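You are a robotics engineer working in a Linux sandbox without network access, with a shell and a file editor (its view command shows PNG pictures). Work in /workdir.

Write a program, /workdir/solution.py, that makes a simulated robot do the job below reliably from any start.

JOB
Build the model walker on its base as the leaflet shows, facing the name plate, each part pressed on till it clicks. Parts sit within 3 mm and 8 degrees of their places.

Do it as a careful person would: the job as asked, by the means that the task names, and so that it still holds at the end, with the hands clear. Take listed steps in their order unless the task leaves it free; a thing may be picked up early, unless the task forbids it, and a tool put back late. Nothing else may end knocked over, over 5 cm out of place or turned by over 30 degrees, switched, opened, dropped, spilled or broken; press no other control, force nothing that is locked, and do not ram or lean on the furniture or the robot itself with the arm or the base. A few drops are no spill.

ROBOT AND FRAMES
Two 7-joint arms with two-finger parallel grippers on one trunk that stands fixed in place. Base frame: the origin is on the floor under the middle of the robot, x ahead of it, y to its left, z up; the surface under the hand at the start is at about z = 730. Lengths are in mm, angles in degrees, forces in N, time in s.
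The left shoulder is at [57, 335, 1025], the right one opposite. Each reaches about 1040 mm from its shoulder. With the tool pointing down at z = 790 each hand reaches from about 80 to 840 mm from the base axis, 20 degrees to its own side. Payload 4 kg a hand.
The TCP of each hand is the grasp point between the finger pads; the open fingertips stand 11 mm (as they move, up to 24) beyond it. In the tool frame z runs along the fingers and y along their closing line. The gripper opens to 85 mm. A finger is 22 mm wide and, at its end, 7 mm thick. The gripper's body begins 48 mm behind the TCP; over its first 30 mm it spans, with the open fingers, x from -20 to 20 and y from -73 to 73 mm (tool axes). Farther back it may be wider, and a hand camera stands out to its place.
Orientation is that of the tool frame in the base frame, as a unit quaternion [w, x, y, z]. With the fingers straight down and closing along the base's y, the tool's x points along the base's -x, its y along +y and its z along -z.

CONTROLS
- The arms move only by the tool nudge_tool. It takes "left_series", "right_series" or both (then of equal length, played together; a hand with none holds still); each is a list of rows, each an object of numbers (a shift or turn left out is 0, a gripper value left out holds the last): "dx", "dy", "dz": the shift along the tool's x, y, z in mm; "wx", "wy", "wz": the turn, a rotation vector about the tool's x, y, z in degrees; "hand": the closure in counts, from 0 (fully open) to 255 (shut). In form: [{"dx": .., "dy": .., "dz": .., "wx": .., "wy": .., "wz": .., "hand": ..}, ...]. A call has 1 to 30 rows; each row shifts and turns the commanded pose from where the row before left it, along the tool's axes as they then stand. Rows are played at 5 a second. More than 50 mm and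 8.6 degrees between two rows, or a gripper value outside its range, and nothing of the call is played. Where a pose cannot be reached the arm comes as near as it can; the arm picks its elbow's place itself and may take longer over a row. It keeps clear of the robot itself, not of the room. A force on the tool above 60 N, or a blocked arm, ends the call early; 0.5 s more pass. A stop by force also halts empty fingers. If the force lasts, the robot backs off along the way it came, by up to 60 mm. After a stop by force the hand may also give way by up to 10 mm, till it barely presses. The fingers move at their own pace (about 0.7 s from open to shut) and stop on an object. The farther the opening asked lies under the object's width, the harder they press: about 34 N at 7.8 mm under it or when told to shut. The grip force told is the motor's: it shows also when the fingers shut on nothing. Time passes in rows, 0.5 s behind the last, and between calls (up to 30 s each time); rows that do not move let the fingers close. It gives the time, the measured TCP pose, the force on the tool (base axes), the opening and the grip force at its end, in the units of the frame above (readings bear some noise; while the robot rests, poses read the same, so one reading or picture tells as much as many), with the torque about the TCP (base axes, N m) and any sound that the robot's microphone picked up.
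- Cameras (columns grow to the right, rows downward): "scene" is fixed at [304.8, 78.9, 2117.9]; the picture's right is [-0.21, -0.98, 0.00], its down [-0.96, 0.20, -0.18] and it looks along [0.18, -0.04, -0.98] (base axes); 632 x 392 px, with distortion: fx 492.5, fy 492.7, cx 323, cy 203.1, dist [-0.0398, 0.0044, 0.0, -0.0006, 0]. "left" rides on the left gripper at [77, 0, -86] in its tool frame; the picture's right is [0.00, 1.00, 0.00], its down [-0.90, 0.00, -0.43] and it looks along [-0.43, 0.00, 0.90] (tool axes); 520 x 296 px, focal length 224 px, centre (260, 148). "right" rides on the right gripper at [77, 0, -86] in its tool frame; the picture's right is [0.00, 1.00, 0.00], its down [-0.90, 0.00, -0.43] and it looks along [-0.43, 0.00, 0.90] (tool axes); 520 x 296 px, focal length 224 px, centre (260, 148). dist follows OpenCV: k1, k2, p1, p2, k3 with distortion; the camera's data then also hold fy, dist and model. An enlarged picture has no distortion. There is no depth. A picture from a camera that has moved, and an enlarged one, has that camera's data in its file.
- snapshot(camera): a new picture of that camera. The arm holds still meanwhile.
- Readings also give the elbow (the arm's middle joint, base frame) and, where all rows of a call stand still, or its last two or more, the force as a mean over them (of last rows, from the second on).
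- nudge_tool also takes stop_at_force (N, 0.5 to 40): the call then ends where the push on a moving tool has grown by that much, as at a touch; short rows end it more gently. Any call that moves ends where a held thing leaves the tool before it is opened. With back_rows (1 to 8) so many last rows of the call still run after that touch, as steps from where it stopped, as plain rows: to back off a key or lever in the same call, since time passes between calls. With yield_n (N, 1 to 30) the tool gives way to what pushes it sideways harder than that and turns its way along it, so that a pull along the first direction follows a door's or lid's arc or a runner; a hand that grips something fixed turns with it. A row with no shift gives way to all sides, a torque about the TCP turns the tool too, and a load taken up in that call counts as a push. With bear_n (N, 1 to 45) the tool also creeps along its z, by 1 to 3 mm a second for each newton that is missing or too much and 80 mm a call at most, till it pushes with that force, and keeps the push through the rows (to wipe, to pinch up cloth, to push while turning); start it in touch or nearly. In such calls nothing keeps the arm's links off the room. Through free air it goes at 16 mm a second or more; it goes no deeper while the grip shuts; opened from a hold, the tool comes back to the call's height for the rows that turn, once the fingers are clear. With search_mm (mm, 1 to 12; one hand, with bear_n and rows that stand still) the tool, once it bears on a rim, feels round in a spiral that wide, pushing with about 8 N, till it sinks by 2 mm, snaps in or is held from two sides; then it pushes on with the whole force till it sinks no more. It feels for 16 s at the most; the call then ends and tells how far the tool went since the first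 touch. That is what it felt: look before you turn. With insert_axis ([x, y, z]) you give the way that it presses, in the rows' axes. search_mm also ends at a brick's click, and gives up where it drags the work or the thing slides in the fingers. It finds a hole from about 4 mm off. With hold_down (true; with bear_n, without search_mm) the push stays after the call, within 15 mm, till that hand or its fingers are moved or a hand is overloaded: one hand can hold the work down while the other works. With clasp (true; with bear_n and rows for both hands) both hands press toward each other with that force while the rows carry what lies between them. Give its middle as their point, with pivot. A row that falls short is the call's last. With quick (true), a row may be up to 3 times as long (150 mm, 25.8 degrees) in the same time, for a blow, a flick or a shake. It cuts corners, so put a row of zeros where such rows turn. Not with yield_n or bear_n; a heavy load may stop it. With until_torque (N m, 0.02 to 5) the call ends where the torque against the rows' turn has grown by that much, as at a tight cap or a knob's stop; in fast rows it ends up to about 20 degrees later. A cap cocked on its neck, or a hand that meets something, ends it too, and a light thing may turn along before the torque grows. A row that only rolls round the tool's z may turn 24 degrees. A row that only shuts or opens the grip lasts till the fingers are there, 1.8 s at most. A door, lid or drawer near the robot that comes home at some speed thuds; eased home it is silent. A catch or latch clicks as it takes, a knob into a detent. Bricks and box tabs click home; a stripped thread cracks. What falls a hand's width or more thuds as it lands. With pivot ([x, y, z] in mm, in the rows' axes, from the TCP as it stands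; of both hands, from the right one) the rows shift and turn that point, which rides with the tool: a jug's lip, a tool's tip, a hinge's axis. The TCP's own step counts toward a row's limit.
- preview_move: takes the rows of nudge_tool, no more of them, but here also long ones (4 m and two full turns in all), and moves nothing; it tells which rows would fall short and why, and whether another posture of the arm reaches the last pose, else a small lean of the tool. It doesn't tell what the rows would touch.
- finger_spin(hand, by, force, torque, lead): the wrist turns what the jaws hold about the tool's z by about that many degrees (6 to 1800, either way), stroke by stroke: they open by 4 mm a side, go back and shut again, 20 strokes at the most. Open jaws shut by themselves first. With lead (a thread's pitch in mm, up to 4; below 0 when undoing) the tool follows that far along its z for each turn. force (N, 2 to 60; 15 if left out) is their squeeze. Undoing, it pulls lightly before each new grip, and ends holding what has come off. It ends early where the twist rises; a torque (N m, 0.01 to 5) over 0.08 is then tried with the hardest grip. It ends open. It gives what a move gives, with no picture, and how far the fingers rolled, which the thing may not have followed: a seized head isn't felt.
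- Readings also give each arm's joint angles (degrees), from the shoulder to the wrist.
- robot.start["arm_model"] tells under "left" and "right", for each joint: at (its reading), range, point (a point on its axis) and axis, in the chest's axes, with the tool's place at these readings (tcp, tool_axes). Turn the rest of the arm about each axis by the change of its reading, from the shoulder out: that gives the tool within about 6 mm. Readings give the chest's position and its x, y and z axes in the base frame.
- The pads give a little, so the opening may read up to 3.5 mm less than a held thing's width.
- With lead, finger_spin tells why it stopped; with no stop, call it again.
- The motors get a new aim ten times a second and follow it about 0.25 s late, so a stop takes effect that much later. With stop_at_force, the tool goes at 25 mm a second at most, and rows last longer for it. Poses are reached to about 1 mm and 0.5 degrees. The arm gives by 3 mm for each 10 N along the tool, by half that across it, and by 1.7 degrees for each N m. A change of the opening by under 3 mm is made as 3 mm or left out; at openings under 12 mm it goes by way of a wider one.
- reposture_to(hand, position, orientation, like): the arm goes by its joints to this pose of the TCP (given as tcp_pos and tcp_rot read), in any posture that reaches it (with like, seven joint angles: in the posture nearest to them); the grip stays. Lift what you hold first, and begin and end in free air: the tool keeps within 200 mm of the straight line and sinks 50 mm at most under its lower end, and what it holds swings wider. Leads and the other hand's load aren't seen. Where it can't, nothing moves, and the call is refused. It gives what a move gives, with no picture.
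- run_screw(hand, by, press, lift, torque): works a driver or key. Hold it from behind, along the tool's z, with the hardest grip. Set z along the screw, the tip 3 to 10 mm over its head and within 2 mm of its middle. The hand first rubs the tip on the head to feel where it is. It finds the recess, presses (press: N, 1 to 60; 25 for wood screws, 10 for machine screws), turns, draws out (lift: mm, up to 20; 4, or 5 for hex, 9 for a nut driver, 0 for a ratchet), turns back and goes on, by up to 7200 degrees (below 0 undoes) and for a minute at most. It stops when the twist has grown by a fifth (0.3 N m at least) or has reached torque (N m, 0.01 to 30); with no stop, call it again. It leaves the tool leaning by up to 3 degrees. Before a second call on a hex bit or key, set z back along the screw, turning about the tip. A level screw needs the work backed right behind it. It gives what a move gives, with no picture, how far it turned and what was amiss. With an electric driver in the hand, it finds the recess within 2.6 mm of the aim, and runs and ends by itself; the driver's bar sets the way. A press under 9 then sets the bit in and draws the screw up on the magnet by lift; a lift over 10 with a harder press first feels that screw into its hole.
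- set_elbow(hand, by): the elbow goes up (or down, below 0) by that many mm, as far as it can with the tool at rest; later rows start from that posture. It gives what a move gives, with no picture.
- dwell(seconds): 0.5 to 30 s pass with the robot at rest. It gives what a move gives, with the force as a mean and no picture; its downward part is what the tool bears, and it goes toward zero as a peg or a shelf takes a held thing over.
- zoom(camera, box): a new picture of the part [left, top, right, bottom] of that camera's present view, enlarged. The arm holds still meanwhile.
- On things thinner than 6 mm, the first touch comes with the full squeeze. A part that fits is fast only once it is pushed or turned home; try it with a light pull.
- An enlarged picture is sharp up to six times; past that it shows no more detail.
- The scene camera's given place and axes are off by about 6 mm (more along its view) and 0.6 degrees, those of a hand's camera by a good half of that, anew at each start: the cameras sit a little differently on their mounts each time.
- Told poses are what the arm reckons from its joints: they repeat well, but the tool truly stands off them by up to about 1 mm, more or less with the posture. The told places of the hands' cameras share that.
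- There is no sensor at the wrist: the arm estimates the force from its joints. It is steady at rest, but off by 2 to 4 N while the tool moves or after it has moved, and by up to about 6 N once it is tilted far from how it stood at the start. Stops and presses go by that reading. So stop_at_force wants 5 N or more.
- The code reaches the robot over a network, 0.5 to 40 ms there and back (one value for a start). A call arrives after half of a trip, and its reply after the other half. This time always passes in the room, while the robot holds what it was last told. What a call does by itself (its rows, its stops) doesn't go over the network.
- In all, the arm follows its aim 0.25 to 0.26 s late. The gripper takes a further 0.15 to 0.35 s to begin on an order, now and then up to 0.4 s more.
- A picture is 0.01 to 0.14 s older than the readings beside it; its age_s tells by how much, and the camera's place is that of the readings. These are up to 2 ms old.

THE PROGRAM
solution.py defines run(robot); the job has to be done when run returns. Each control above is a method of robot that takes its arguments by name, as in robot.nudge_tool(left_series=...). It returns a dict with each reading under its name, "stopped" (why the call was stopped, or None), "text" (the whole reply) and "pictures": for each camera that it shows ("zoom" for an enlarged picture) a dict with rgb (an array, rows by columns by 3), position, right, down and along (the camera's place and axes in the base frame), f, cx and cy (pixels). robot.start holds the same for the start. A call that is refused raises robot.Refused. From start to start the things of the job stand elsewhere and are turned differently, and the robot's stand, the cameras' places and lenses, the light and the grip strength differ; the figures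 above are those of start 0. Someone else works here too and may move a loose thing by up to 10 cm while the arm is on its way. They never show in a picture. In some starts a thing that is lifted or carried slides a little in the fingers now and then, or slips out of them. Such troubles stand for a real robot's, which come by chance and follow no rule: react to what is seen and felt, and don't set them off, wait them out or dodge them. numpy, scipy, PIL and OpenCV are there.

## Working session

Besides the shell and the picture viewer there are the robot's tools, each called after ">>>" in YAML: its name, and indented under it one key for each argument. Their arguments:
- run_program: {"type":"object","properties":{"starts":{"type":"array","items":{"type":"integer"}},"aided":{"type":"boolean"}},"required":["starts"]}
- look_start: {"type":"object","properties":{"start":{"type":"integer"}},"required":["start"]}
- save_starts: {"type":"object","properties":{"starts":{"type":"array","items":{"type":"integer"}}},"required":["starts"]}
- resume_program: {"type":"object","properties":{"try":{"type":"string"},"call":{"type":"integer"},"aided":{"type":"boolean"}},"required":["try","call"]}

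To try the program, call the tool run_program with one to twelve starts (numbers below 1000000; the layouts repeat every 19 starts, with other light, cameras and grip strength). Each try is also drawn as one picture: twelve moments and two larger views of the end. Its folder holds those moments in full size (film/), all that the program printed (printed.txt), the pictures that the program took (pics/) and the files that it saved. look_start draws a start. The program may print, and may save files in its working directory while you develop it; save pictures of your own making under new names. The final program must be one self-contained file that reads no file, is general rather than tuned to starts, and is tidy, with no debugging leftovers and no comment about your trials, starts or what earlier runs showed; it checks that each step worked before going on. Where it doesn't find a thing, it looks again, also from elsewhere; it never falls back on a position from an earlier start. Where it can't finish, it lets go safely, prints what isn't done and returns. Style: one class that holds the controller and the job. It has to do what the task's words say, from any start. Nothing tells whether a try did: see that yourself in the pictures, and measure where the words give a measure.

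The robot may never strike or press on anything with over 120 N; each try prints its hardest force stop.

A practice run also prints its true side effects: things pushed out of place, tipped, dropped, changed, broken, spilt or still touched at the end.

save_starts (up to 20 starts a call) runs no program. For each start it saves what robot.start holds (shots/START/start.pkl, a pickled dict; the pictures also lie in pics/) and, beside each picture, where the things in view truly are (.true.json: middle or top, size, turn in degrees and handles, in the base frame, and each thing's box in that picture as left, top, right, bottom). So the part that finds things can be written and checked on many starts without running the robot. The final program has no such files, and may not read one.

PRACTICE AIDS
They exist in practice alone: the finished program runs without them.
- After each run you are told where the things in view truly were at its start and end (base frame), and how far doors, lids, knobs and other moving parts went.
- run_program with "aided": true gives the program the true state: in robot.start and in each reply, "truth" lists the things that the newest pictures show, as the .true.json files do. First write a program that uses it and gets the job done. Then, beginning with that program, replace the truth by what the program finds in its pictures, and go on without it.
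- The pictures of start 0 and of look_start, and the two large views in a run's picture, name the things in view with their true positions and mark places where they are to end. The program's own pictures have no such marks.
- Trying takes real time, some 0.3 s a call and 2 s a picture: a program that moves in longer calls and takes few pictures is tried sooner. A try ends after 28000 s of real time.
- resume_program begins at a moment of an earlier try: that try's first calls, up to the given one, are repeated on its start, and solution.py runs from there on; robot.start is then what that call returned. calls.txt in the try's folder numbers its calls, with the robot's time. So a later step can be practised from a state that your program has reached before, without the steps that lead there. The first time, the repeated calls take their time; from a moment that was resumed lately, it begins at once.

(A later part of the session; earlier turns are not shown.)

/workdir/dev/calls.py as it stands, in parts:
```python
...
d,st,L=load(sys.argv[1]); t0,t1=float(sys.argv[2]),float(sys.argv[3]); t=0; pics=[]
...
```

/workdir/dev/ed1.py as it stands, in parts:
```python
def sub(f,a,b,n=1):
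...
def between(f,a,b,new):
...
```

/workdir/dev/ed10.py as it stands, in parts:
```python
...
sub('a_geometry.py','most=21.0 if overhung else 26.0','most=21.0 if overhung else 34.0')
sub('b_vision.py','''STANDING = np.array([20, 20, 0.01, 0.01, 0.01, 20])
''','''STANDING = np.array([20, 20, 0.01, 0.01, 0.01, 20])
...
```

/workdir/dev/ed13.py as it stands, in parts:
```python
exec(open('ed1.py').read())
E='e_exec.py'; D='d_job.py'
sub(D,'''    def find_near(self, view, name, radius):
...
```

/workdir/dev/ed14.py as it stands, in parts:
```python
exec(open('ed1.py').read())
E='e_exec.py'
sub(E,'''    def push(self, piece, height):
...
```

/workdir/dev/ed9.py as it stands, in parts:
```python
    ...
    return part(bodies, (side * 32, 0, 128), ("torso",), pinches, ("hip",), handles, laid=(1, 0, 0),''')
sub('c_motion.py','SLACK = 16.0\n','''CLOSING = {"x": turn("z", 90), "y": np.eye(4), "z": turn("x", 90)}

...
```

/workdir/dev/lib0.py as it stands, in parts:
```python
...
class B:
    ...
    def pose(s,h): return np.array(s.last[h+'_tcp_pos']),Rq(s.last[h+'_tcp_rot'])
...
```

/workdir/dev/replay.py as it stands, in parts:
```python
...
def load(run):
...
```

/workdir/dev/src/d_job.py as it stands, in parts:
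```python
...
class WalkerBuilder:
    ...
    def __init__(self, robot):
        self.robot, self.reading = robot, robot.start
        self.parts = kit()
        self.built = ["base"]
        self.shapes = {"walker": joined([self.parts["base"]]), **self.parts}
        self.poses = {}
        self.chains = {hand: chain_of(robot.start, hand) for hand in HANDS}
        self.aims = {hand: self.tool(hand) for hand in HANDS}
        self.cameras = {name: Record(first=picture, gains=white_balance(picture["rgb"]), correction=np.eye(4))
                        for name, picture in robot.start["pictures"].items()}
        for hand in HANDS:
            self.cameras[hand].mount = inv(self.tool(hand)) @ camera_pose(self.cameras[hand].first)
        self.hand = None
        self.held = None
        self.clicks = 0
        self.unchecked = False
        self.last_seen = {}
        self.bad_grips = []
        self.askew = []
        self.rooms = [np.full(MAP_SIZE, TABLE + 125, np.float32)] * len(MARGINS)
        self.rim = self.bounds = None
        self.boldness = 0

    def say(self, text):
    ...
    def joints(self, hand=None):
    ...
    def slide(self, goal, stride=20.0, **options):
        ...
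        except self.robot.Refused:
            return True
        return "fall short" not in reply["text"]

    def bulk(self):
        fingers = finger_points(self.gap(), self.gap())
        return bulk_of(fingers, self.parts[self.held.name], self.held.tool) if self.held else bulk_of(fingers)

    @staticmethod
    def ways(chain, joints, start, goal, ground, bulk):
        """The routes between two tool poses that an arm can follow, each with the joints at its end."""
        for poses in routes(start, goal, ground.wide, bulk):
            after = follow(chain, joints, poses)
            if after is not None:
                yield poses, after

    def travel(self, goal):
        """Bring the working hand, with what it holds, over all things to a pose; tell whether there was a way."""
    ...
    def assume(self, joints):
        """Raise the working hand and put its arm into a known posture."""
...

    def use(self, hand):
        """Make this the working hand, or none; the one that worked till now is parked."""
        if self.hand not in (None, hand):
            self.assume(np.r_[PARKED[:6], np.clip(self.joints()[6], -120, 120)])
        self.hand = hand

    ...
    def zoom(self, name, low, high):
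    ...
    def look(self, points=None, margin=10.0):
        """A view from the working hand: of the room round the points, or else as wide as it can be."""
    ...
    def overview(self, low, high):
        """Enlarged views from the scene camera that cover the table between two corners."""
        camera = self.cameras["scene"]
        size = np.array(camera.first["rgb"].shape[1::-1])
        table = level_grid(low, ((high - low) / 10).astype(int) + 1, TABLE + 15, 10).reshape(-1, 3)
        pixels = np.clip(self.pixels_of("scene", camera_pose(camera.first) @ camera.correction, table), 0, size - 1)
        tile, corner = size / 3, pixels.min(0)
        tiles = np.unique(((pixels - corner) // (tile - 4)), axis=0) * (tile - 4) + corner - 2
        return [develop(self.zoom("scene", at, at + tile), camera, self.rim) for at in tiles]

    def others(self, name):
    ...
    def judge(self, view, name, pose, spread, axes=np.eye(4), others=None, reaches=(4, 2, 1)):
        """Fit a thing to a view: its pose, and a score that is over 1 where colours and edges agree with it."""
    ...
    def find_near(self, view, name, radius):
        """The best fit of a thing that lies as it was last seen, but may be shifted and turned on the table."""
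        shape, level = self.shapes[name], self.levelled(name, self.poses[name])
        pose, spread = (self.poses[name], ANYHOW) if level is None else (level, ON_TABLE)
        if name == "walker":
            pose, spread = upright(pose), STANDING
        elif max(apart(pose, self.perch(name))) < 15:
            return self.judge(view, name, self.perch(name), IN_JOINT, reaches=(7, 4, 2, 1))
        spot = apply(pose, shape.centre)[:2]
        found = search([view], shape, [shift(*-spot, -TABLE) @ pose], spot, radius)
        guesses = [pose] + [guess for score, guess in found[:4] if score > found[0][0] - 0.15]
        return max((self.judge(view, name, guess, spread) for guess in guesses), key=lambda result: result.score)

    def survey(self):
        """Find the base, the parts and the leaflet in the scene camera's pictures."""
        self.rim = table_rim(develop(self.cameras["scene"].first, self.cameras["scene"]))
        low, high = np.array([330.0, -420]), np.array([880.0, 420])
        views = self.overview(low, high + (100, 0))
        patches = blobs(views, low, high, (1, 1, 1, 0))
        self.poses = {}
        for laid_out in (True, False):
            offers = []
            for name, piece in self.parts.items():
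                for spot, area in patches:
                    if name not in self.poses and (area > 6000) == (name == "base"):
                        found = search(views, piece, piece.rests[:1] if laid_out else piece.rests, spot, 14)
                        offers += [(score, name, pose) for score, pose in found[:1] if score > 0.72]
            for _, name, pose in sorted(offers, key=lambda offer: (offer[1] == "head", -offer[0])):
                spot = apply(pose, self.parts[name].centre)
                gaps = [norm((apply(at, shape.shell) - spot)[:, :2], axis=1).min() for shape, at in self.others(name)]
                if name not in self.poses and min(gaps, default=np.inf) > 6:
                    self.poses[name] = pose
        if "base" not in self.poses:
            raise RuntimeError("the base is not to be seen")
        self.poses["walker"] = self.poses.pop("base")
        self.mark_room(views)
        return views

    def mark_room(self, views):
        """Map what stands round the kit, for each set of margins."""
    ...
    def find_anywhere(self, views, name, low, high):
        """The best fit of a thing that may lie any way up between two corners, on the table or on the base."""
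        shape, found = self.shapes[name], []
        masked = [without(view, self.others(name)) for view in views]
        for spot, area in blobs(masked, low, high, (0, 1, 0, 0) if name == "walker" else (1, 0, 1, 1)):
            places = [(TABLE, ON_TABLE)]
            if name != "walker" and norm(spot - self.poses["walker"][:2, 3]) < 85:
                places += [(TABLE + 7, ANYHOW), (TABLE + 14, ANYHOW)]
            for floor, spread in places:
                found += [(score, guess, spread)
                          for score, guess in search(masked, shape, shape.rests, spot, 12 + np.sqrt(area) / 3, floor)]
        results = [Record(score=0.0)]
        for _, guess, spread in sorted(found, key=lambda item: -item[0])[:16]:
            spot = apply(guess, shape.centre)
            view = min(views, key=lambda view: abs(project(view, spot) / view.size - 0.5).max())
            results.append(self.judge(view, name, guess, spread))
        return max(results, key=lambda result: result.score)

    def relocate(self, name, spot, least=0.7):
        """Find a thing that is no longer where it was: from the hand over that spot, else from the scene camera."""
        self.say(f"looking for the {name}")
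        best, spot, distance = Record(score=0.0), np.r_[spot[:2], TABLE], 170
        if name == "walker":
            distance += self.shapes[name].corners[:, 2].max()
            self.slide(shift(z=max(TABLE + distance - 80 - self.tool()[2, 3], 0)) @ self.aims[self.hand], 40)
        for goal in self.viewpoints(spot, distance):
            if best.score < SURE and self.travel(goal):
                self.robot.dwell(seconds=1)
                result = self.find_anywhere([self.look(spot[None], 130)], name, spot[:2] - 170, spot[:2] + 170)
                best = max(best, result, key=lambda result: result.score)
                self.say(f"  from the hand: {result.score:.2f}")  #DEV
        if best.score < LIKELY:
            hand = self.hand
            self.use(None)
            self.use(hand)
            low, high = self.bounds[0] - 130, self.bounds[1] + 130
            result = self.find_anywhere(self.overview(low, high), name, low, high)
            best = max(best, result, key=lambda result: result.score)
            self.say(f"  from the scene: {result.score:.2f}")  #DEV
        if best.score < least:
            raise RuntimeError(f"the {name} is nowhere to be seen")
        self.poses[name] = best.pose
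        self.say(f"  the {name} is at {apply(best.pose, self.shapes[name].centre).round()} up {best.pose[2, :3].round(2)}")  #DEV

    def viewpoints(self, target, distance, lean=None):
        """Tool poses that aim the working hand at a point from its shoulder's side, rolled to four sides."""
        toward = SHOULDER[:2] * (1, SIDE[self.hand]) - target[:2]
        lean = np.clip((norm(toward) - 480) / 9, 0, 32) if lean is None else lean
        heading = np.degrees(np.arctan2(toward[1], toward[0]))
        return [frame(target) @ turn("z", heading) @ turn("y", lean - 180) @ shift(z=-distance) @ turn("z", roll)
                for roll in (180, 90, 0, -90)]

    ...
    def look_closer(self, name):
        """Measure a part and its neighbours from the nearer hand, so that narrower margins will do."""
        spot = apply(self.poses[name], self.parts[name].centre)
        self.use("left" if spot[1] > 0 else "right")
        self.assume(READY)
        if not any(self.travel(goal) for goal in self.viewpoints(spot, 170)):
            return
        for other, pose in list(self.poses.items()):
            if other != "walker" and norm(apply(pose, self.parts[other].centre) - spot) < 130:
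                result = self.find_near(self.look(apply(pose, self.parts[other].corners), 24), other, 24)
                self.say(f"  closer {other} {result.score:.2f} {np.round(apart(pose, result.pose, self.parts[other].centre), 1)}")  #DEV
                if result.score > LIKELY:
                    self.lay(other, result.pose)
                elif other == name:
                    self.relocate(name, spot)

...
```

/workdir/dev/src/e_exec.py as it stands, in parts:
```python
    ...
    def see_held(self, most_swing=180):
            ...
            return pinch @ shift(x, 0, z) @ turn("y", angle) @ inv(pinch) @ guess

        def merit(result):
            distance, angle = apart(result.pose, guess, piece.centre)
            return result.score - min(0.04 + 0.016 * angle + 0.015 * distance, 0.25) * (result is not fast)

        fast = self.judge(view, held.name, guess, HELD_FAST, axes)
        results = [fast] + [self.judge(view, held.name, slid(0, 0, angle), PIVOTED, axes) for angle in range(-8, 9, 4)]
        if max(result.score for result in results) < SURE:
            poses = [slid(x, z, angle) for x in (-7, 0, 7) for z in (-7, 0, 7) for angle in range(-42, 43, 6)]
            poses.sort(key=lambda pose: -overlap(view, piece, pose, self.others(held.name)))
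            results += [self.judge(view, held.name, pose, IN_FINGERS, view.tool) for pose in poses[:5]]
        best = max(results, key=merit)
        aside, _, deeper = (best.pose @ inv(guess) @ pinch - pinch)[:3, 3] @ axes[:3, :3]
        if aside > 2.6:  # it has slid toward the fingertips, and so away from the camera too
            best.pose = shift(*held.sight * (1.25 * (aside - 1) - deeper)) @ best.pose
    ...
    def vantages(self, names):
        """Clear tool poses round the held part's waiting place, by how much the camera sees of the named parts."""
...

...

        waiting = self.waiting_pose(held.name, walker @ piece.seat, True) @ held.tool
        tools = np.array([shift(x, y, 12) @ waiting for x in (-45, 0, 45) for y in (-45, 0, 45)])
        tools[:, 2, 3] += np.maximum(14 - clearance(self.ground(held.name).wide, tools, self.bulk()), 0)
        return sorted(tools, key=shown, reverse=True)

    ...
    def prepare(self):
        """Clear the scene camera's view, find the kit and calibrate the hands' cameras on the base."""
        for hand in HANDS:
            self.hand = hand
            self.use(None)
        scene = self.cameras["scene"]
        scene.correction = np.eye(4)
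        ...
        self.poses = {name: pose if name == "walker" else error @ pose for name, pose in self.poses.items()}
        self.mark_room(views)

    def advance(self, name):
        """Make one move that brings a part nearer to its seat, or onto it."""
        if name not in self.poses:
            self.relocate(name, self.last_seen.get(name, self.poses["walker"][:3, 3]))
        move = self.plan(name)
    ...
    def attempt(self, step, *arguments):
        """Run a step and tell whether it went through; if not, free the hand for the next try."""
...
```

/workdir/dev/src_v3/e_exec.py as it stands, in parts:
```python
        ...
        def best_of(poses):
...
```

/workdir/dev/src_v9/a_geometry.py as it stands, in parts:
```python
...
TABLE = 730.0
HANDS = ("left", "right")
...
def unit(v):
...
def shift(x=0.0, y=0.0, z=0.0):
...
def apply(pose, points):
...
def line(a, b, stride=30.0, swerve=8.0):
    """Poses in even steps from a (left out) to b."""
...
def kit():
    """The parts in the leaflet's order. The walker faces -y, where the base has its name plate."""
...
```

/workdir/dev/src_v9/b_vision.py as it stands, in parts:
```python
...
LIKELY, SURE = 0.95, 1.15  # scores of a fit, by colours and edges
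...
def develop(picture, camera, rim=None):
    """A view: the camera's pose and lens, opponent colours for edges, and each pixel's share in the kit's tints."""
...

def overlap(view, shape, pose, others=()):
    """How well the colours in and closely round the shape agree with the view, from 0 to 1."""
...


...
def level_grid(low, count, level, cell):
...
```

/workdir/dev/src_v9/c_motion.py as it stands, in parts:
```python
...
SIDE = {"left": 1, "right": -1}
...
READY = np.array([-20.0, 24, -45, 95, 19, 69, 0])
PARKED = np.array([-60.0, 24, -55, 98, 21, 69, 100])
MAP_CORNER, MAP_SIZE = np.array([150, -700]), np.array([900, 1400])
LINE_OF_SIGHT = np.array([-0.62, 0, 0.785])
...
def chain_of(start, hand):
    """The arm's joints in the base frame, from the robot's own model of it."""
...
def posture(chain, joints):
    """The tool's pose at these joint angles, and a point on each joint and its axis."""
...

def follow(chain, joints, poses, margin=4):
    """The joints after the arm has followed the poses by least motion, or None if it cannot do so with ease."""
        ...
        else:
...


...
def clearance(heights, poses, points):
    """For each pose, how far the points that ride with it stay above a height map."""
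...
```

View /workdir/dev/o.png

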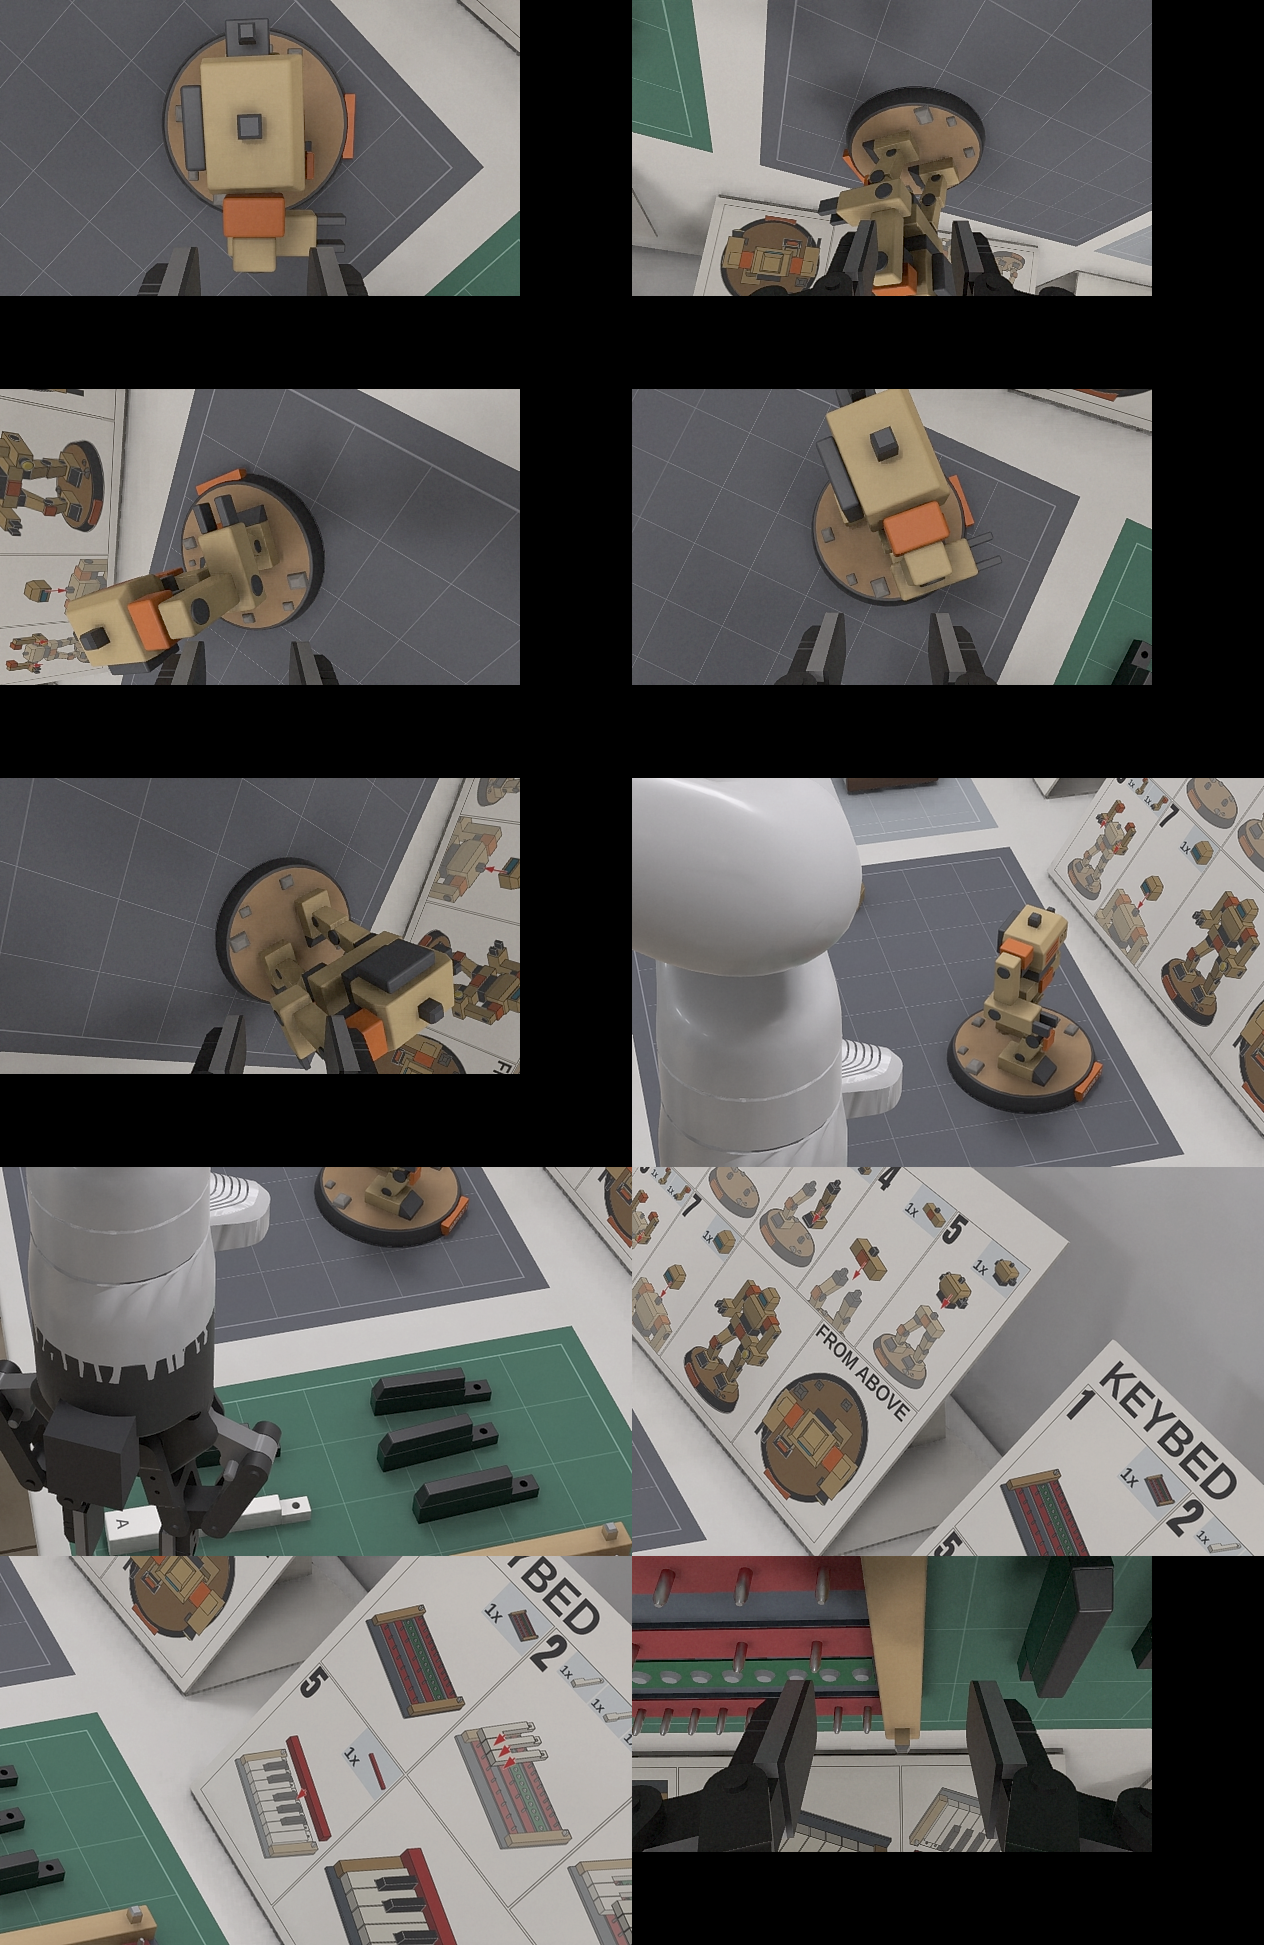

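```bash
cd /workdir/dev; cat > an13.py <<'EOF'
exec(open('/workdir/dev/common.py').read())
seen=set(); out=[]
for f in sorted(glob.glob('/workdir/runs/*/log.pkl'))+sorted(glob.glob('/workdir/shots/*/start.pkl')):
    s=f.split('/')[-2].split('start')[-1]
    if s in seen: continue
    try: st=pickle.load(open(f,'rb'))
    except Exception: continue
    if 'arm_model' not in st or st['time_s']>1: continue
    seen.add(s); p=st['pictures']['scene']; out.append((int(s),f,np.round(p['position']).astype(int).tolist(),round(p['f'])))
out.sort(); pickle.dump(out,open('cams.pkl','wb'))
print(len(out)); print('; '.join(f"{s}:{p[0]},{p[1]},{p[2]}" for s,_,p,f in out))
EOF
OMP_NUM_THREADS=1 python3 an13.py; OMP_NUM_THREADS=1 python3 calls.py 034:1021 0 30 | cut -c1-120; python3 - <<'EOF'
import cv2
im=cv2.imread('/workdir/runs/034_start1021/film.png'); cv2.imwrite('/workdir/dev/o.png',im[:400])
EOF
```

```text
61
0:305,79,2118; 1:165,3,1666; 2:400,62,1708; 3:376,1,1733; 4:357,-57,1745; 5:378,-78,1740; 6:292,44,1631; 7:312,30,1726; 8:376,36,1678; 9:273,-28,1710; 10:394,78,1723; 11:262,226,2049; 12:320,53,1631; 13:287,76,1673; 14:380,188,1773; 15:446,44,1771; 16:434,97,1744; 17:223,79,1694; 18:331,-97,1715; 29:409,27,1727; 30:411,-3,1746; 31:320,53,1631; 32:439,186,1697; 33:266,38,1728; 34:344,-88,1744; 35:387,-125,1734; 36:480,-296,1716; 37:263,-28,1681; 38:330,186,1734; 39:195,-95,1676; 40:238,29,1655; 41:175,100,2032; 42:188,65,2070; 43:81,-51,2010; 44:425,105,1668; 99:398,76,1757; 102:298,156,1711; 106:423,-75,1759; 108:498,70,1717; 1000:359,15,1649; 1001:387,71,1699; 1002:451,-31,1761; 1003:247,-34,1724; 1004:352,-134,1726; 1005:288,64,1730; 1006:344,-144,1702; 1007:467,-32,1772; 1008:248,-122,1688; 1009:316,201,1694; 1010:275,93,1682; 1011:386,168,1752; 1012:192,128,1685; 1013:169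,529,1408; 1014:177,-65,1675; 1015:435,-37,1682; 1016:197,-133,2049; 1017:461,-154,1716; 1018:394,-93,1743; 1021:365,-895,1589; 1040:269,322,1710; 1059:338,86,1752
1 3.9 repos l 0  [430.0, 471.1, 991.3] [-0.4, -1.4, 0.9] [0.44, -0.22, 0.09] 85.3  
2 8.2 repos r 0  [430.9, -470.4, 991.2] [0.5, 2.4, -0.4] [-0.19, 0.18, 0.02] 85.3  
3 zoom {'camera': 'scene', 'box': [214, 163, 424, 294]}
4 zoom {'camera': 'scene', 'box': [214, 261, 424, 392]}
5 zoom {'camera': 'scene', 'box': [420, 163, 631, 294]}
6 zoom {'camera': 'scene', 'box': [420, 261, 631, 392]}
```

View /workdir/dev/o.png

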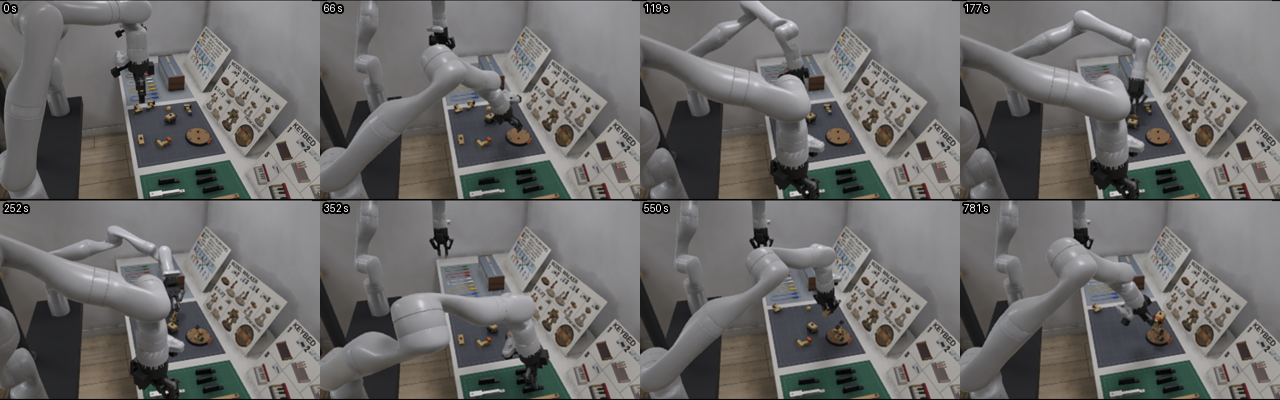

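>>> save_starts:
  starts: [2000,2001,2002,2003,2004,2005,2006,2007,2008,2009,2010,2011,2012,2013,2014,2015,2016,2017,2018,2019]

```text
shots/2000: start.pkl, pics/000_scene.true.json, pics/000_right.true.json, pics/000_left.true.json
shots/2001: start.pkl, pics/000_scene.true.json, pics/000_right.true.json, pics/000_left.true.json
shots/2002: start.pkl, pics/000_scene.true.json, pics/000_right.true.json, pics/000_left.true.json
shots/2003: start.pkl, pics/000_scene.true.json, pics/000_right.true.json, pics/000_left.true.json
shots/2004: start.pkl, pics/000_scene.true.json, pics/000_right.true.json, pics/000_left.true.json
shots/2005: start.pkl, pics/000_scene.true.json, pics/000_right.true.json, pics/000_left.true.json
shots/2006: start.pkl, pics/000_scene.true.json, pics/000_right.true.json, pics/000_left.true.json
shots/2007: start.pkl, pics/000_scene.true.json, pics/000_right.true.json, pics/000_left.true.json
shots/2008: start.pkl, pics/000_scene.true.json, pics/000_right.true.json, pics/000_left.true.json
shots/2009: start.pkl, pics/000_scene.true.json, pics/000_right.true.json, pics/000_left.true.json
shots/2010: start.pkl, pics/000_scene.true.json, pics/000_right.true.json, pics/000_left.true.json
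shots/2011: start.pkl, pics/000_scene.true.json, pics/000_right.true.json, pics/000_left.true.json
shots/2012: start.pkl, pics/000_scene.true.json, pics/000_right.true.json, pics/000_left.true.json
shots/2013: start.pkl, pics/000_scene.true.json, pics/000_right.true.json, pics/000_left.true.json
shots/2014: start.pkl, pics/000_scene.true.json, pics/000_right.true.json, pics/000_left.true.json
shots/2015: start.pkl, pics/000_scene.true.json, pics/000_right.true.json, pics/000_left.true.json
shots/2016: start.pkl, pics/000_scene.true.json, pics/000_right.true.json, pics/000_left.true.json
shots/2017: start.pkl, pics/000_scene.true.json, pics/000_right.true.json, pics/000_left.true.json
shots/2018: start.pkl, pics/000_scene.true.json, pics/000_right.true.json, pics/000_left.true.json
shots/2019: start.pkl, pics/000_scene.true.json, pics/000_right.true.json, pics/000_left.true.json
```

>>> save_starts:
  starts: [2020,2021,2022,2023,2024,2025,2026,2027,2028,2029,2030,2031,2032,2033,2034,2035,2036,2037,2038,2039]

```text
shots/2020: start.pkl, pics/000_scene.true.json, pics/000_right.true.json, pics/000_left.true.json
shots/2021: start.pkl, pics/000_scene.true.json, pics/000_right.true.json, pics/000_left.true.json
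shots/2022: start.pkl, pics/000_scene.true.json, pics/000_right.true.json, pics/000_left.true.json
shots/2023: start.pkl, pics/000_scene.true.json, pics/000_right.true.json, pics/000_left.true.json
shots/2024: start.pkl, pics/000_scene.true.json, pics/000_right.true.json, pics/000_left.true.json
shots/2025: start.pkl, pics/000_scene.true.json, pics/000_right.true.json, pics/000_left.true.json
shots/2026: start.pkl, pics/000_scene.true.json, pics/000_right.true.json, pics/000_left.true.json
shots/2027: start.pkl, pics/000_scene.true.json, pics/000_right.true.json, pics/000_left.true.json
shots/2028: start.pkl, pics/000_scene.true.json, pics/000_right.true.json, pics/000_left.true.json
shots/2029: start.pkl, pics/000_scene.true.json, pics/000_right.true.json, pics/000_left.true.json
shots/2030: start.pkl, pics/000_scene.true.json, pics/000_right.true.json, pics/000_left.true.json
shots/2031: start.pkl, pics/000_scene.true.json, pics/000_right.true.json, pics/000_left.true.json
shots/2032: start.pkl, pics/000_scene.true.json, pics/000_right.true.json, pics/000_left.true.json
shots/2033: start.pkl, pics/000_scene.true.json, pics/000_right.true.json, pics/000_left.true.json
shots/2034: start.pkl, pics/000_scene.true.json, pics/000_right.true.json, pics/000_left.true.json
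shots/2035: start.pkl, pics/000_scene.true.json, pics/000_right.true.json, pics/000_left.true.json
shots/2036: start.pkl, pics/000_scene.true.json, pics/000_right.true.json, pics/000_left.true.json
shots/2037: start.pkl, pics/000_scene.true.json, pics/000_right.true.json, pics/000_left.true.json
shots/2038: start.pkl, pics/000_scene.true.json, pics/000_right.true.json, pics/000_left.true.json
shots/2039: start.pkl, pics/000_scene.true.json, pics/000_right.true.json, pics/000_left.true.json
```

```bash
cd /workdir/dev; OMP_NUM_THREADS=1 python3 an13.py >/dev/null; cat > an14.py <<'EOF'
exec(open('/workdir/dev/common.py').read())
C=pickle.load(open('cams.pkl','rb'))
G=level_grid((390,-300),(16,22),TABLE,30).reshape(-1,3)
def hidden(chain,j,eye):
    tool,pts,_=posture(chain,j); nodes=np.array([pts[1],pts[3],pts[5],tool[:3,3]])
    balls=np.vstack([np.linspace(a,b,12) for a,b in zip(nodes,nodes[1:])])-eye
    rays=unit(G-eye); return (norm(np.cross(rays[:,None],balls),axis=2).min(1)<75).mean()
for s,f,p,_ in C:
    st=pickle.load(open(f,'rb')); eye=np.array(p,float); ch={h:chain_of(st,h) for h in HANDS}
    a=[hidden(ch[h],PARKED,eye) for h in HANDS]; b=[hidden(ch[h],np.array(st[h+'_joint angles']),eye) for h in HANDS]
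    if max(a)>0.01 or abs(p[1])>300: print(s,p,np.round(a,2),np.round(b,2),st['left_tcp_pos'],st['right_tcp_pos'])
print(len(C)); print(ch['right'].range.T); 
for j in (PARKED,READY): t,p,_=posture(ch['right'],j); print(t[:3,3].round(),p[[1,3,5]].round().tolist())
print(ch['right'].points[0],ch['right'].axes[0])
EOF
OMP_NUM_THREADS=1 python3 an14.py
```

```text
1013 [169, 529, 1408] [1. 0.] [0.17 0.  ] [507.1, 353.9, 1060.1] [523.1, -147.2, 1028.5]
1021 [365, -895, 1589] [0.   0.62] [0.   0.05] [492.0, 317.8, 1053.5] [452.6, -80.1, 1061.6]
1040 [269, 322, 1710] [0. 0.] [0.12 0.12] [525.1, 341.8, 986.4] [534.6, -94.9, 992.4]
2003 [322, -803, 1653] [0.  0.8] [0.   0.34] [464.6, 282.6, 1027.1] [500.0, -214.0, 1025.2]
101
[[-175. -126. -175.    2. -175. -117. -175.]
 [ 175.  126.  175.  145.  175.  117.  175.]]
[ 431. -471.  991.] [[55.0, -333.0, 1025.0], [136.0, -478.0, 1411.0], [430.0, -470.0, 1301.0]]
[ 468. -251.  988.] [[58.0, -335.0, 1025.0], [214.0, -394.0, 1411.0], [467.0, -245.0, 1298.0]]
[  59.9 -330.   896.4] [0. 0. 1.]
```

```bash
cd /workdir/dev; cat > an15.py <<'EOF'
exec(open('/workdir/dev/common.py').read())
C=pickle.load(open('cams.pkl','rb')); st=pickle.load(open(C[0][1],'rb')); ch={h:chain_of(st,h) for h in HANDS}
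G=level_grid((380,-330),(17,23),TABLE,30).reshape(-1,3)
def hidden(chain,j,eye):
    tool,pts,_=posture(chain,j); nodes=np.array([*pts[1::2],tool[:3,3]])-eye
    balls=np.linspace(nodes[:-1],nodes[1:],12).reshape(-1,3); rays=unit(G-eye)
    return ((norm(np.cross(rays[:,None],balls),axis=2)<85)&(rays@balls.T>-85)).any(1).mean()
t=posture(ch['left'],PARKED)[0]; F=follow(ch['left'],PARKED,line(t,shift(-75,-28,0)@t,20)); print(F.round())
cands=[PARKED-np.r_[a,np.zeros(6)] for a in (0,20,40,60,80)]+[F.round()-np.r_[a,np.zeros(6)] for a in (0,20,40,60,80)]
for j in cands: t,p,_=posture(ch['left'],j); print(j,t[:3,3].round(),p[3].round())
for eye in [(169,529,1408),(365,895,1589),(322,803,1653),(269,322,1710),(480,296,1716),(200,700,1500),(500,700,1600),(100,400,1500),(0,600,1600),(300,500,1650),(0,0,1500),(600,900,1500)]:
    print(eye,np.round([hidden(ch['left'],j,np.array(eye,float)) for j in cands],2))
EOF
OMP_NUM_THREADS=1 python3 an15.py; cd ../runs; head -4 034_start1013/say.txt | cut -c1-200; grep -h -B1 -E "  the .* is at" 0{2[2-9],34}_start*/say.txt --exclude-dir=034_start1021 | grep from | awk '{print $4,$5,$6}' | sort | uniq -c | awk '{printf "%s%s(%s) ",$3,$4,$1}'; python3 - <<'EOF'
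import cv2,numpy as np
cv2.imwrite('/workdir/dev/o.png',np.hstack([cv2.imread('/workdir/shots/2003/pics/000_scene.png'),cv2.resize(cv2.imread('/workdir/runs/034_start1013/film.png')[:400,:640],(632,392))]))
EOF
```

```text
[-73.  12. -61. 111.  12.  64. 108.]
[-60.  24. -55.  98.  21.  69. 100.] [430. 471. 991.] [ 136.  478. 1411.]
[-80.  24. -55.  98.  21.  69. 100.] [360. 589. 991.] [  81.  495. 1411.]
[-100.   24.  -55.   98.   21.   69.  100.] [253. 676. 991.] [  23.  492. 1411.]
[-120.   24.  -55.   98.   21.   69.  100.] [123. 721. 991.] [ -30.  470. 1411.]
[-140.   24.  -55.   98.   21.   69.  100.] [-14. 719. 991.] [ -73.  430. 1411.]
[-73.  12. -61. 111.  12.  64. 108.] [354. 441. 989.] [  76.  411. 1437.]
[-93.  12. -61. 111.  12.  64. 108.] [298. 535. 989.] [  47.  411. 1437.]
[-113.   12.  -61.  111.   12.   64.  108.] [214. 604. 989.] [  20.  402. 1437.]
[-133.   12.  -61.  111.   12.   64.  108.] [111. 640. 989.] [  -2.  384. 1437.]
[-153.   12.  -61.  111.   12.   64.  108.] [  1. 639. 989.] [ -17.  359. 1437.]
(169, 529, 1408) [1. 1. 1. 0. 0. 1. 1. 1. 0. 0.]
(365, 895, 1589) [0.64 0.42 0.   0.   0.   0.29 0.09 0.   0.   0.  ]
(322, 803, 1653) [0.82 0.33 0.   0.   0.   0.43 0.15 0.   0.   0.  ]
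(269, 322, 1710) [0. 0. 0. 0. 0. 0. 0. 0. 0. 0.]
(480, 296, 1716) [0. 0. 0. 0. 0. 0. 0. 0. 0. 0.]
(200, 700, 1500) [0.9  1.   0.32 0.   0.   0.88 0.98 0.38 0.   0.  ]
(500, 700, 1600) [0.28 0.   0.   0.   0.   0.02 0.   0.   0.   0.  ]
(100, 400, 1500) [0.04 0.   0.   0.   0.   1.   1.   0.   0.   0.  ]
(0, 600, 1600) [1.   1.   0.64 0.04 0.   0.96 1.   0.97 0.42 0.  ]
(300, 500, 1650) [0.23 0.   0.   0.   0.   0.21 0.   0.   0.   0.  ]
(0, 0, 1500) [0. 0. 0. 0. 0. 0. 0. 0. 0. 0.]
(600, 900, 1500) [0.12 0.   0.   0.   0.   0.   0.   0.   0.   0.  ]
  10.9 s  leaflet namespace(span=array([-152.88950275,  213.11049725]), x=np.float64(800.1681309643149), slope=np.float64(1.6653345369377348e-16))
  69.0 s  right camera is off by [ 1.3  2.8  5.5 -0.4  0.1  0.2], edges agree 0.73
 102.4 s  left camera is off by [-3.1  0.  -1.5 -0.8  0.6 -0.3], edges agree 0.75
 102.4 s  scene error [-6.8 11.5] found ['torso', 'claw arm', 'straight leg', 'lamp arm', 'bent leg', 'hip', 'head', 'walker']
hand:0.98(1) hand:0.99(2) hand:1.04(1) hand:1.06(1) hand:1.13(1) hand:1.18(2) hand:1.23(1) hand:1.24(1) hand:1.25(2) hand:1.27(1) hand:1.29(1) hand:1.31(2) hand:1.32(1) hand:1.33(1) hand:1.34(1) hand:1.35(3) hand:1.36(4) hand:1.37(2) hand:1.38(4) hand:1.41(2) hand:1.43(4) hand:1.45(1) hand:1.47(1) hand:1.48(1) scene:0.84(1) scene:0.86(9) scene:0.98(1) 
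```

View /workdir/dev/o.png

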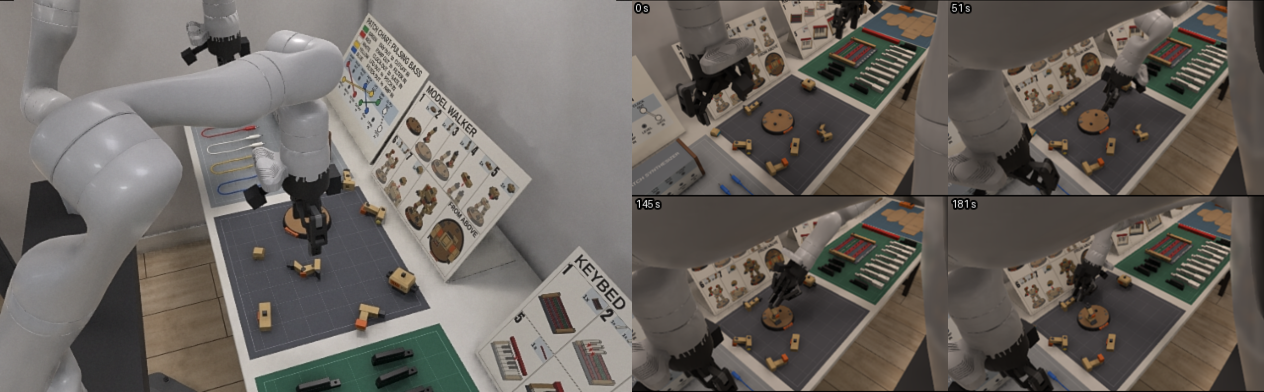

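```bash
cd /workdir/dev; cp -r src src_v10; cat > ed15.py <<'EOF'
exec(open('ed1.py').read())
E='e_exec.py'; D='d_job.py'; C='c_motion.py'
sub(C,'''MAP_CORNER, MAP_SIZE''','''DRAWN_BACK = [np.array([swung, 12.0, -61, 111, 12, 64, 100]) for swung in (-93, -113, -133, -153)]
WORK_AREA = np.array([[330.0, -420], [880, 420]])
MAP_CORNER, MAP_SIZE''')
sub(C,'''def follow(chain,''','''def table_hidden(chain, joints, eye):
    """How many points of the work area an arm hides from a camera."""
    tool, points, _ = posture(chain, joints)
    nodes = np.array([*points[1::2], tool[:3, 3]]) - eye
    balls = np.linspace(nodes[:-1], nodes[1:], 12).reshape(-1, 3)
    rays = unit(level_grid(WORK_AREA[0] + (30, 60), (18, 25), TABLE, 30).reshape(-1, 3) - eye)
    return ((norm(np.cross(rays[:, None], balls), axis=2) < 85) & (rays @ balls.T > -85)).any(1).sum()


def follow(chain,''')
sub(D,'''        self.last_seen = {}
''','''        self.last_seen = {}
        self.unseen = []
''')
sub(D,'''    def use(self, hand):
        """Make this the working hand, or none; the one that worked till now is parked."""
        if self.hand not in (None, hand):
            self.assume(np.r_[PARKED[:6], np.clip(self.joints()[6], -120, 120)])
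''','''    def park(self, hand, joints=PARKED):
        self.hand = hand
        self.assume(np.r_[joints[:6], np.clip(self.joints()[6], -120, 120)])

    def use(self, hand):
        """Make this the working hand, or none; the one that worked till now is parked."""
        if self.hand not in (None, hand):
            self.park(self.hand)
''')
sub(D,'''    @staticmethod
    def ways(''','''    def raised(self, tools):
        """The tool poses, each lifted as far as it takes to keep the hand and its load clear of all things."""
        tools, ground = np.array(tools), self.ground(self.held.name if self.held else None)
        tools[:, 2, 3] += np.maximum(14 - clearance(ground.wide, tools, self.bulk()), 0)
        return tools

    @staticmethod
    def ways(''')
sub(E,'''        tools = np.array([shift(x, y, 12) @ waiting for x in (-45, 0, 45) for y in (-45, 0, 45)])
        tools[:, 2, 3] += np.maximum(14 - clearance(self.ground(held.name).wide, tools, self.bulk()), 0)
''','''        tools = self.raised([shift(x, y, 12) @ waiting for x in (-45, 0, 45) for y in (-45, 0, 45)])
''')
sub(D,'''        return [develop(self.zoom("scene", at, at + tile), camera, self.rim) for at in tiles]
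''','''        working, eye = self.hand, camera.first["position"]
        self.use(None)
        postures = {hand: min([PARKED, *DRAWN_BACK], key=lambda joints: table_hidden(self.chains[hand], joints, eye))
                    for hand in HANDS}
        in_the_way = [hand for hand in HANDS if postures[hand] is not PARKED]
        for hand in in_the_way:
            self.park(hand, postures[hand])
        views = [develop(self.zoom("scene", at, at + tile), camera, self.rim) for at in tiles]
        for hand in in_the_way:
            self.park(hand)
        self.hand = working
        return views
''')
sub(D,'''"""Enlarged views from the scene camera that cover the table between two corners."""''','''"""Enlarged views from the scene camera of the table between two corners, with the arms out of its sight."""''')
sub(D,"        low, high = np.array([330.0, -420]), np.array([880.0, 420])\n","        low, high = WORK_AREA\n")
sub(D,'''        self.poses["walker"] = self.poses.pop("base")
''','''        self.unseen = [name for name in self.parts if name not in self.poses]
        self.poses["walker"] = self.poses.pop("base")
''')
between(D,"    def relocate(self","    def viewpoints(",'''    def look_round(self, name, spot, area, sides):
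        """Fits of a thing within an area to the hand's views of a spot, from up to so many sides."""
        results, spot, distance = [], np.r_[np.clip(spot[:2], *area), TABLE], 170
        if name == "walker":
            distance += self.shapes[name].corners[:, 2].max()
            self.slide(shift(z=max(TABLE + distance - 80 - self.tool()[2, 3], 0)) @ self.aims[self.hand], 40)
        window = np.clip([spot[:2] - 170, spot[:2] + 170], *area)
        for goal in self.raised(self.viewpoints(spot, distance)):
            if len(results) < sides and best_of(results).score < SURE and self.travel(goal):
                self.robot.dwell(seconds=1)
                results.append(self.find_anywhere([self.look(spot[None], 130)], name, *window))
                self.say(f"  from the hand: {results[-1].score:.2f}")  #DEV
        return results

    def relocate(self, name, spot, least=0.8):
        """Find a thing that is not where it was: from over that spot, from the scene camera, from all over the kit."""
        self.say(f"looking for the {name}")
        area = WORK_AREA if name in self.unseen else np.add(self.bounds, [[-130], [130]])
        results = self.look_round(name, spot, area, 4)
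        if best_of(results).score < SURE:
            results.append(self.find_anywhere(self.overview(*area), name, *area))
            self.say(f"  from the scene: {results[-1].score:.2f}")  #DEV
        xs, ys = np.linspace(area[0] + 130, area[1] - 130, 3).T
        for spot in [(x, y) for y in ys[::-SIDE[self.hand]] for x in xs]:
            if best_of(results).score < SURE:
                self.use(self.hand if self.held else "left" if spot[1] > 0 else "right")
                results += self.look_round(name, spot, area, 1)
        best = best_of(results)
        if best.score < least:
            raise RuntimeError(f"the {name} is nowhere to be seen")
        self.poses[name] = best.pose
        self.say(f"  the {name} is at {apply(best.pose, self.shapes[name].centre).round()} up {best.pose[2, :3].round(2)}")  #DEV

''')
sub(D,'''        results = [Record(score=0.0)]
        for _, guess, spread in sorted(found''','''        results = []
        for _, guess, spread in sorted(found''')
sub(D,'''        return max(results, key=lambda result: result.score)
''','''        return best_of(results)
''')
sub(D,"        return max((self.judge(view, name, guess, spread) for guess in guesses), key=lambda result: result.score)\n","        return best_of([self.judge(view, name, guess, spread) for guess in guesses])\n")
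sub(E,"        if max(result.score for result in results) < SURE:","        if best_of(results).score < SURE:")
sub('b_vision.py','''def overlap(view,''','''def best_of(fits):
    return max(fits, key=lambda result: result.score, default=Record(score=0.0))


def overlap(view,''')
sub(D,"for goal in self.viewpoints(spot, 170)):","for goal in self.raised(self.viewpoints(spot, 170))):")
sub(E,'''            self.hand = hand
            self.use(None)
''','''            self.park(hand)
        self.hand = None
''')
sub(E,'''        self.mark_room(views)

''','''        self.mark_room(views)
        for name in self.unseen:
            self.attempt(self.relocate, name, WORK_AREA.mean(0), SURE)
            self.mark_room(views)

''')
sub(E,'''"""Clear the scene camera's view, find the kit and calibrate the hands' cameras on the base."""''','''"""Find the kit, calibrate the hands' cameras on the base, and look with them for parts that were missed."""''')
EOF
python3 ed15.py; ./mk.sh; cat > an16.py <<'EOF'
exec(open('/workdir/dev/common.py').read())
import collections
C=pickle.load(open('cams.pkl','rb')); st=pickle.load(open(C[0][1],'rb')); ch={h:chain_of(st,h) for h in HANDS}
for s,f,p,_ in C:
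    H=[[table_hidden(ch[h],j,np.array(p,float)) for j in [PARKED,*DRAWN_BACK]] for h in HANDS]
    if max(H[0][0],H[1][0]): print(s,p,np.array(H).tolist())
EOF
OMP_NUM_THREADS=1 python3 an16.py
```

```text
1931 ../solution.py
1013 [169, 529, 1408] [[450, 450, 450, 0, 0], [0, 0, 0, 0, 0]]
1021 [365, -895, 1589] [[0, 0, 0, 0, 0], [291, 58, 0, 0, 0]]
2003 [322, -803, 1653] [[0, 0, 0, 0, 0], [358, 73, 0, 0, 0]]
```

```bash
cd /workdir/dev; ls; wc -l src/*.py; ls /workdir/runs | tail -15
```

```text
a0.txt
a1.txt
an1.py
an10.py
an11.py
an12.py
an13.py
an14.py
an15.py
an16.py
an2.py
an3.py
an4.py
an5.py
an6.py
an7.py
an8.py
an9.py
c1.txt
cad.py
cadstate.pkl
calls.py
cams.pkl
carrydbg.py
common.py
drift.py
dump.py
e1.py
e2.py
e3.py
e4.py
e5.py
e6.py
e7.py
ed1.py
ed10.py
ed11.py
ed12.py
ed13.py
ed14.py
ed15.py
ed2.py
ed3.py
ed4.py
ed5.py
ed6.py
ed7.py
ed8.py
ed9.py
evol.py
exp_base.py
fitcad.py
fl1.py
fl2.py
g1.pkl
g1.txt
g2.pkl
g3.pkl
g4.pkl
g_33.png
g_39.png
gather.py
judge.py
kin0.py
lib0.py
mk.sh
mkexp.sh
mkres.sh
mkstate.py
mont.py
o.png
p1.txt
p2.txt
pdbg.py
plantest.py
probe_peck.py
probe_pop.py
pt_1.txt
pt_2.txt
pv.py
rec.py
replay.py
sl1.py
src
src_v1
src_v10
src_v2
src_v3
src_v4
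src_v5
src_v6
src_v7
src_v8
src_v9
st1002.pkl
state_33.pkl
state_39.pkl
sv.py
sv_26_36.pkl
sv_26_37.pkl
sv_26_40.pkl
sv_27_41.pkl
t1.py
t2.py
t30.py
t30_106.txt
t30_108.txt
t30_16.txt
t31.py
t31_106.txt
t31_108.txt
t32.py
t32_33.txt
t32_39.txt
t33.py
t33_33.txt
t33_39.txt
t34.py
t35.py
tr.py
unused.py
views_26_30.pkl
views_26_34.pkl
views_26_35.pkl
views_26_36.pkl
views_26_37.pkl
views_26_40.pkl
views_27_33.pkl
views_27_39.pkl
views_27_41.pkl
vis0.py
   287 src/a_geometry.py
   293 src/b_vision.py
   190 src/c_motion.py
   558 src/d_job.py
   561 src/e_exec.py
  1889 total
031_start1002
032_start1002
033_start1002
034_start1010
034_start1011
034_start1012
034_start1013
034_start1014
034_start1015
034_start1016
034_start1017
034_start1018
034_start1021
034_start1040
034_start1059
```

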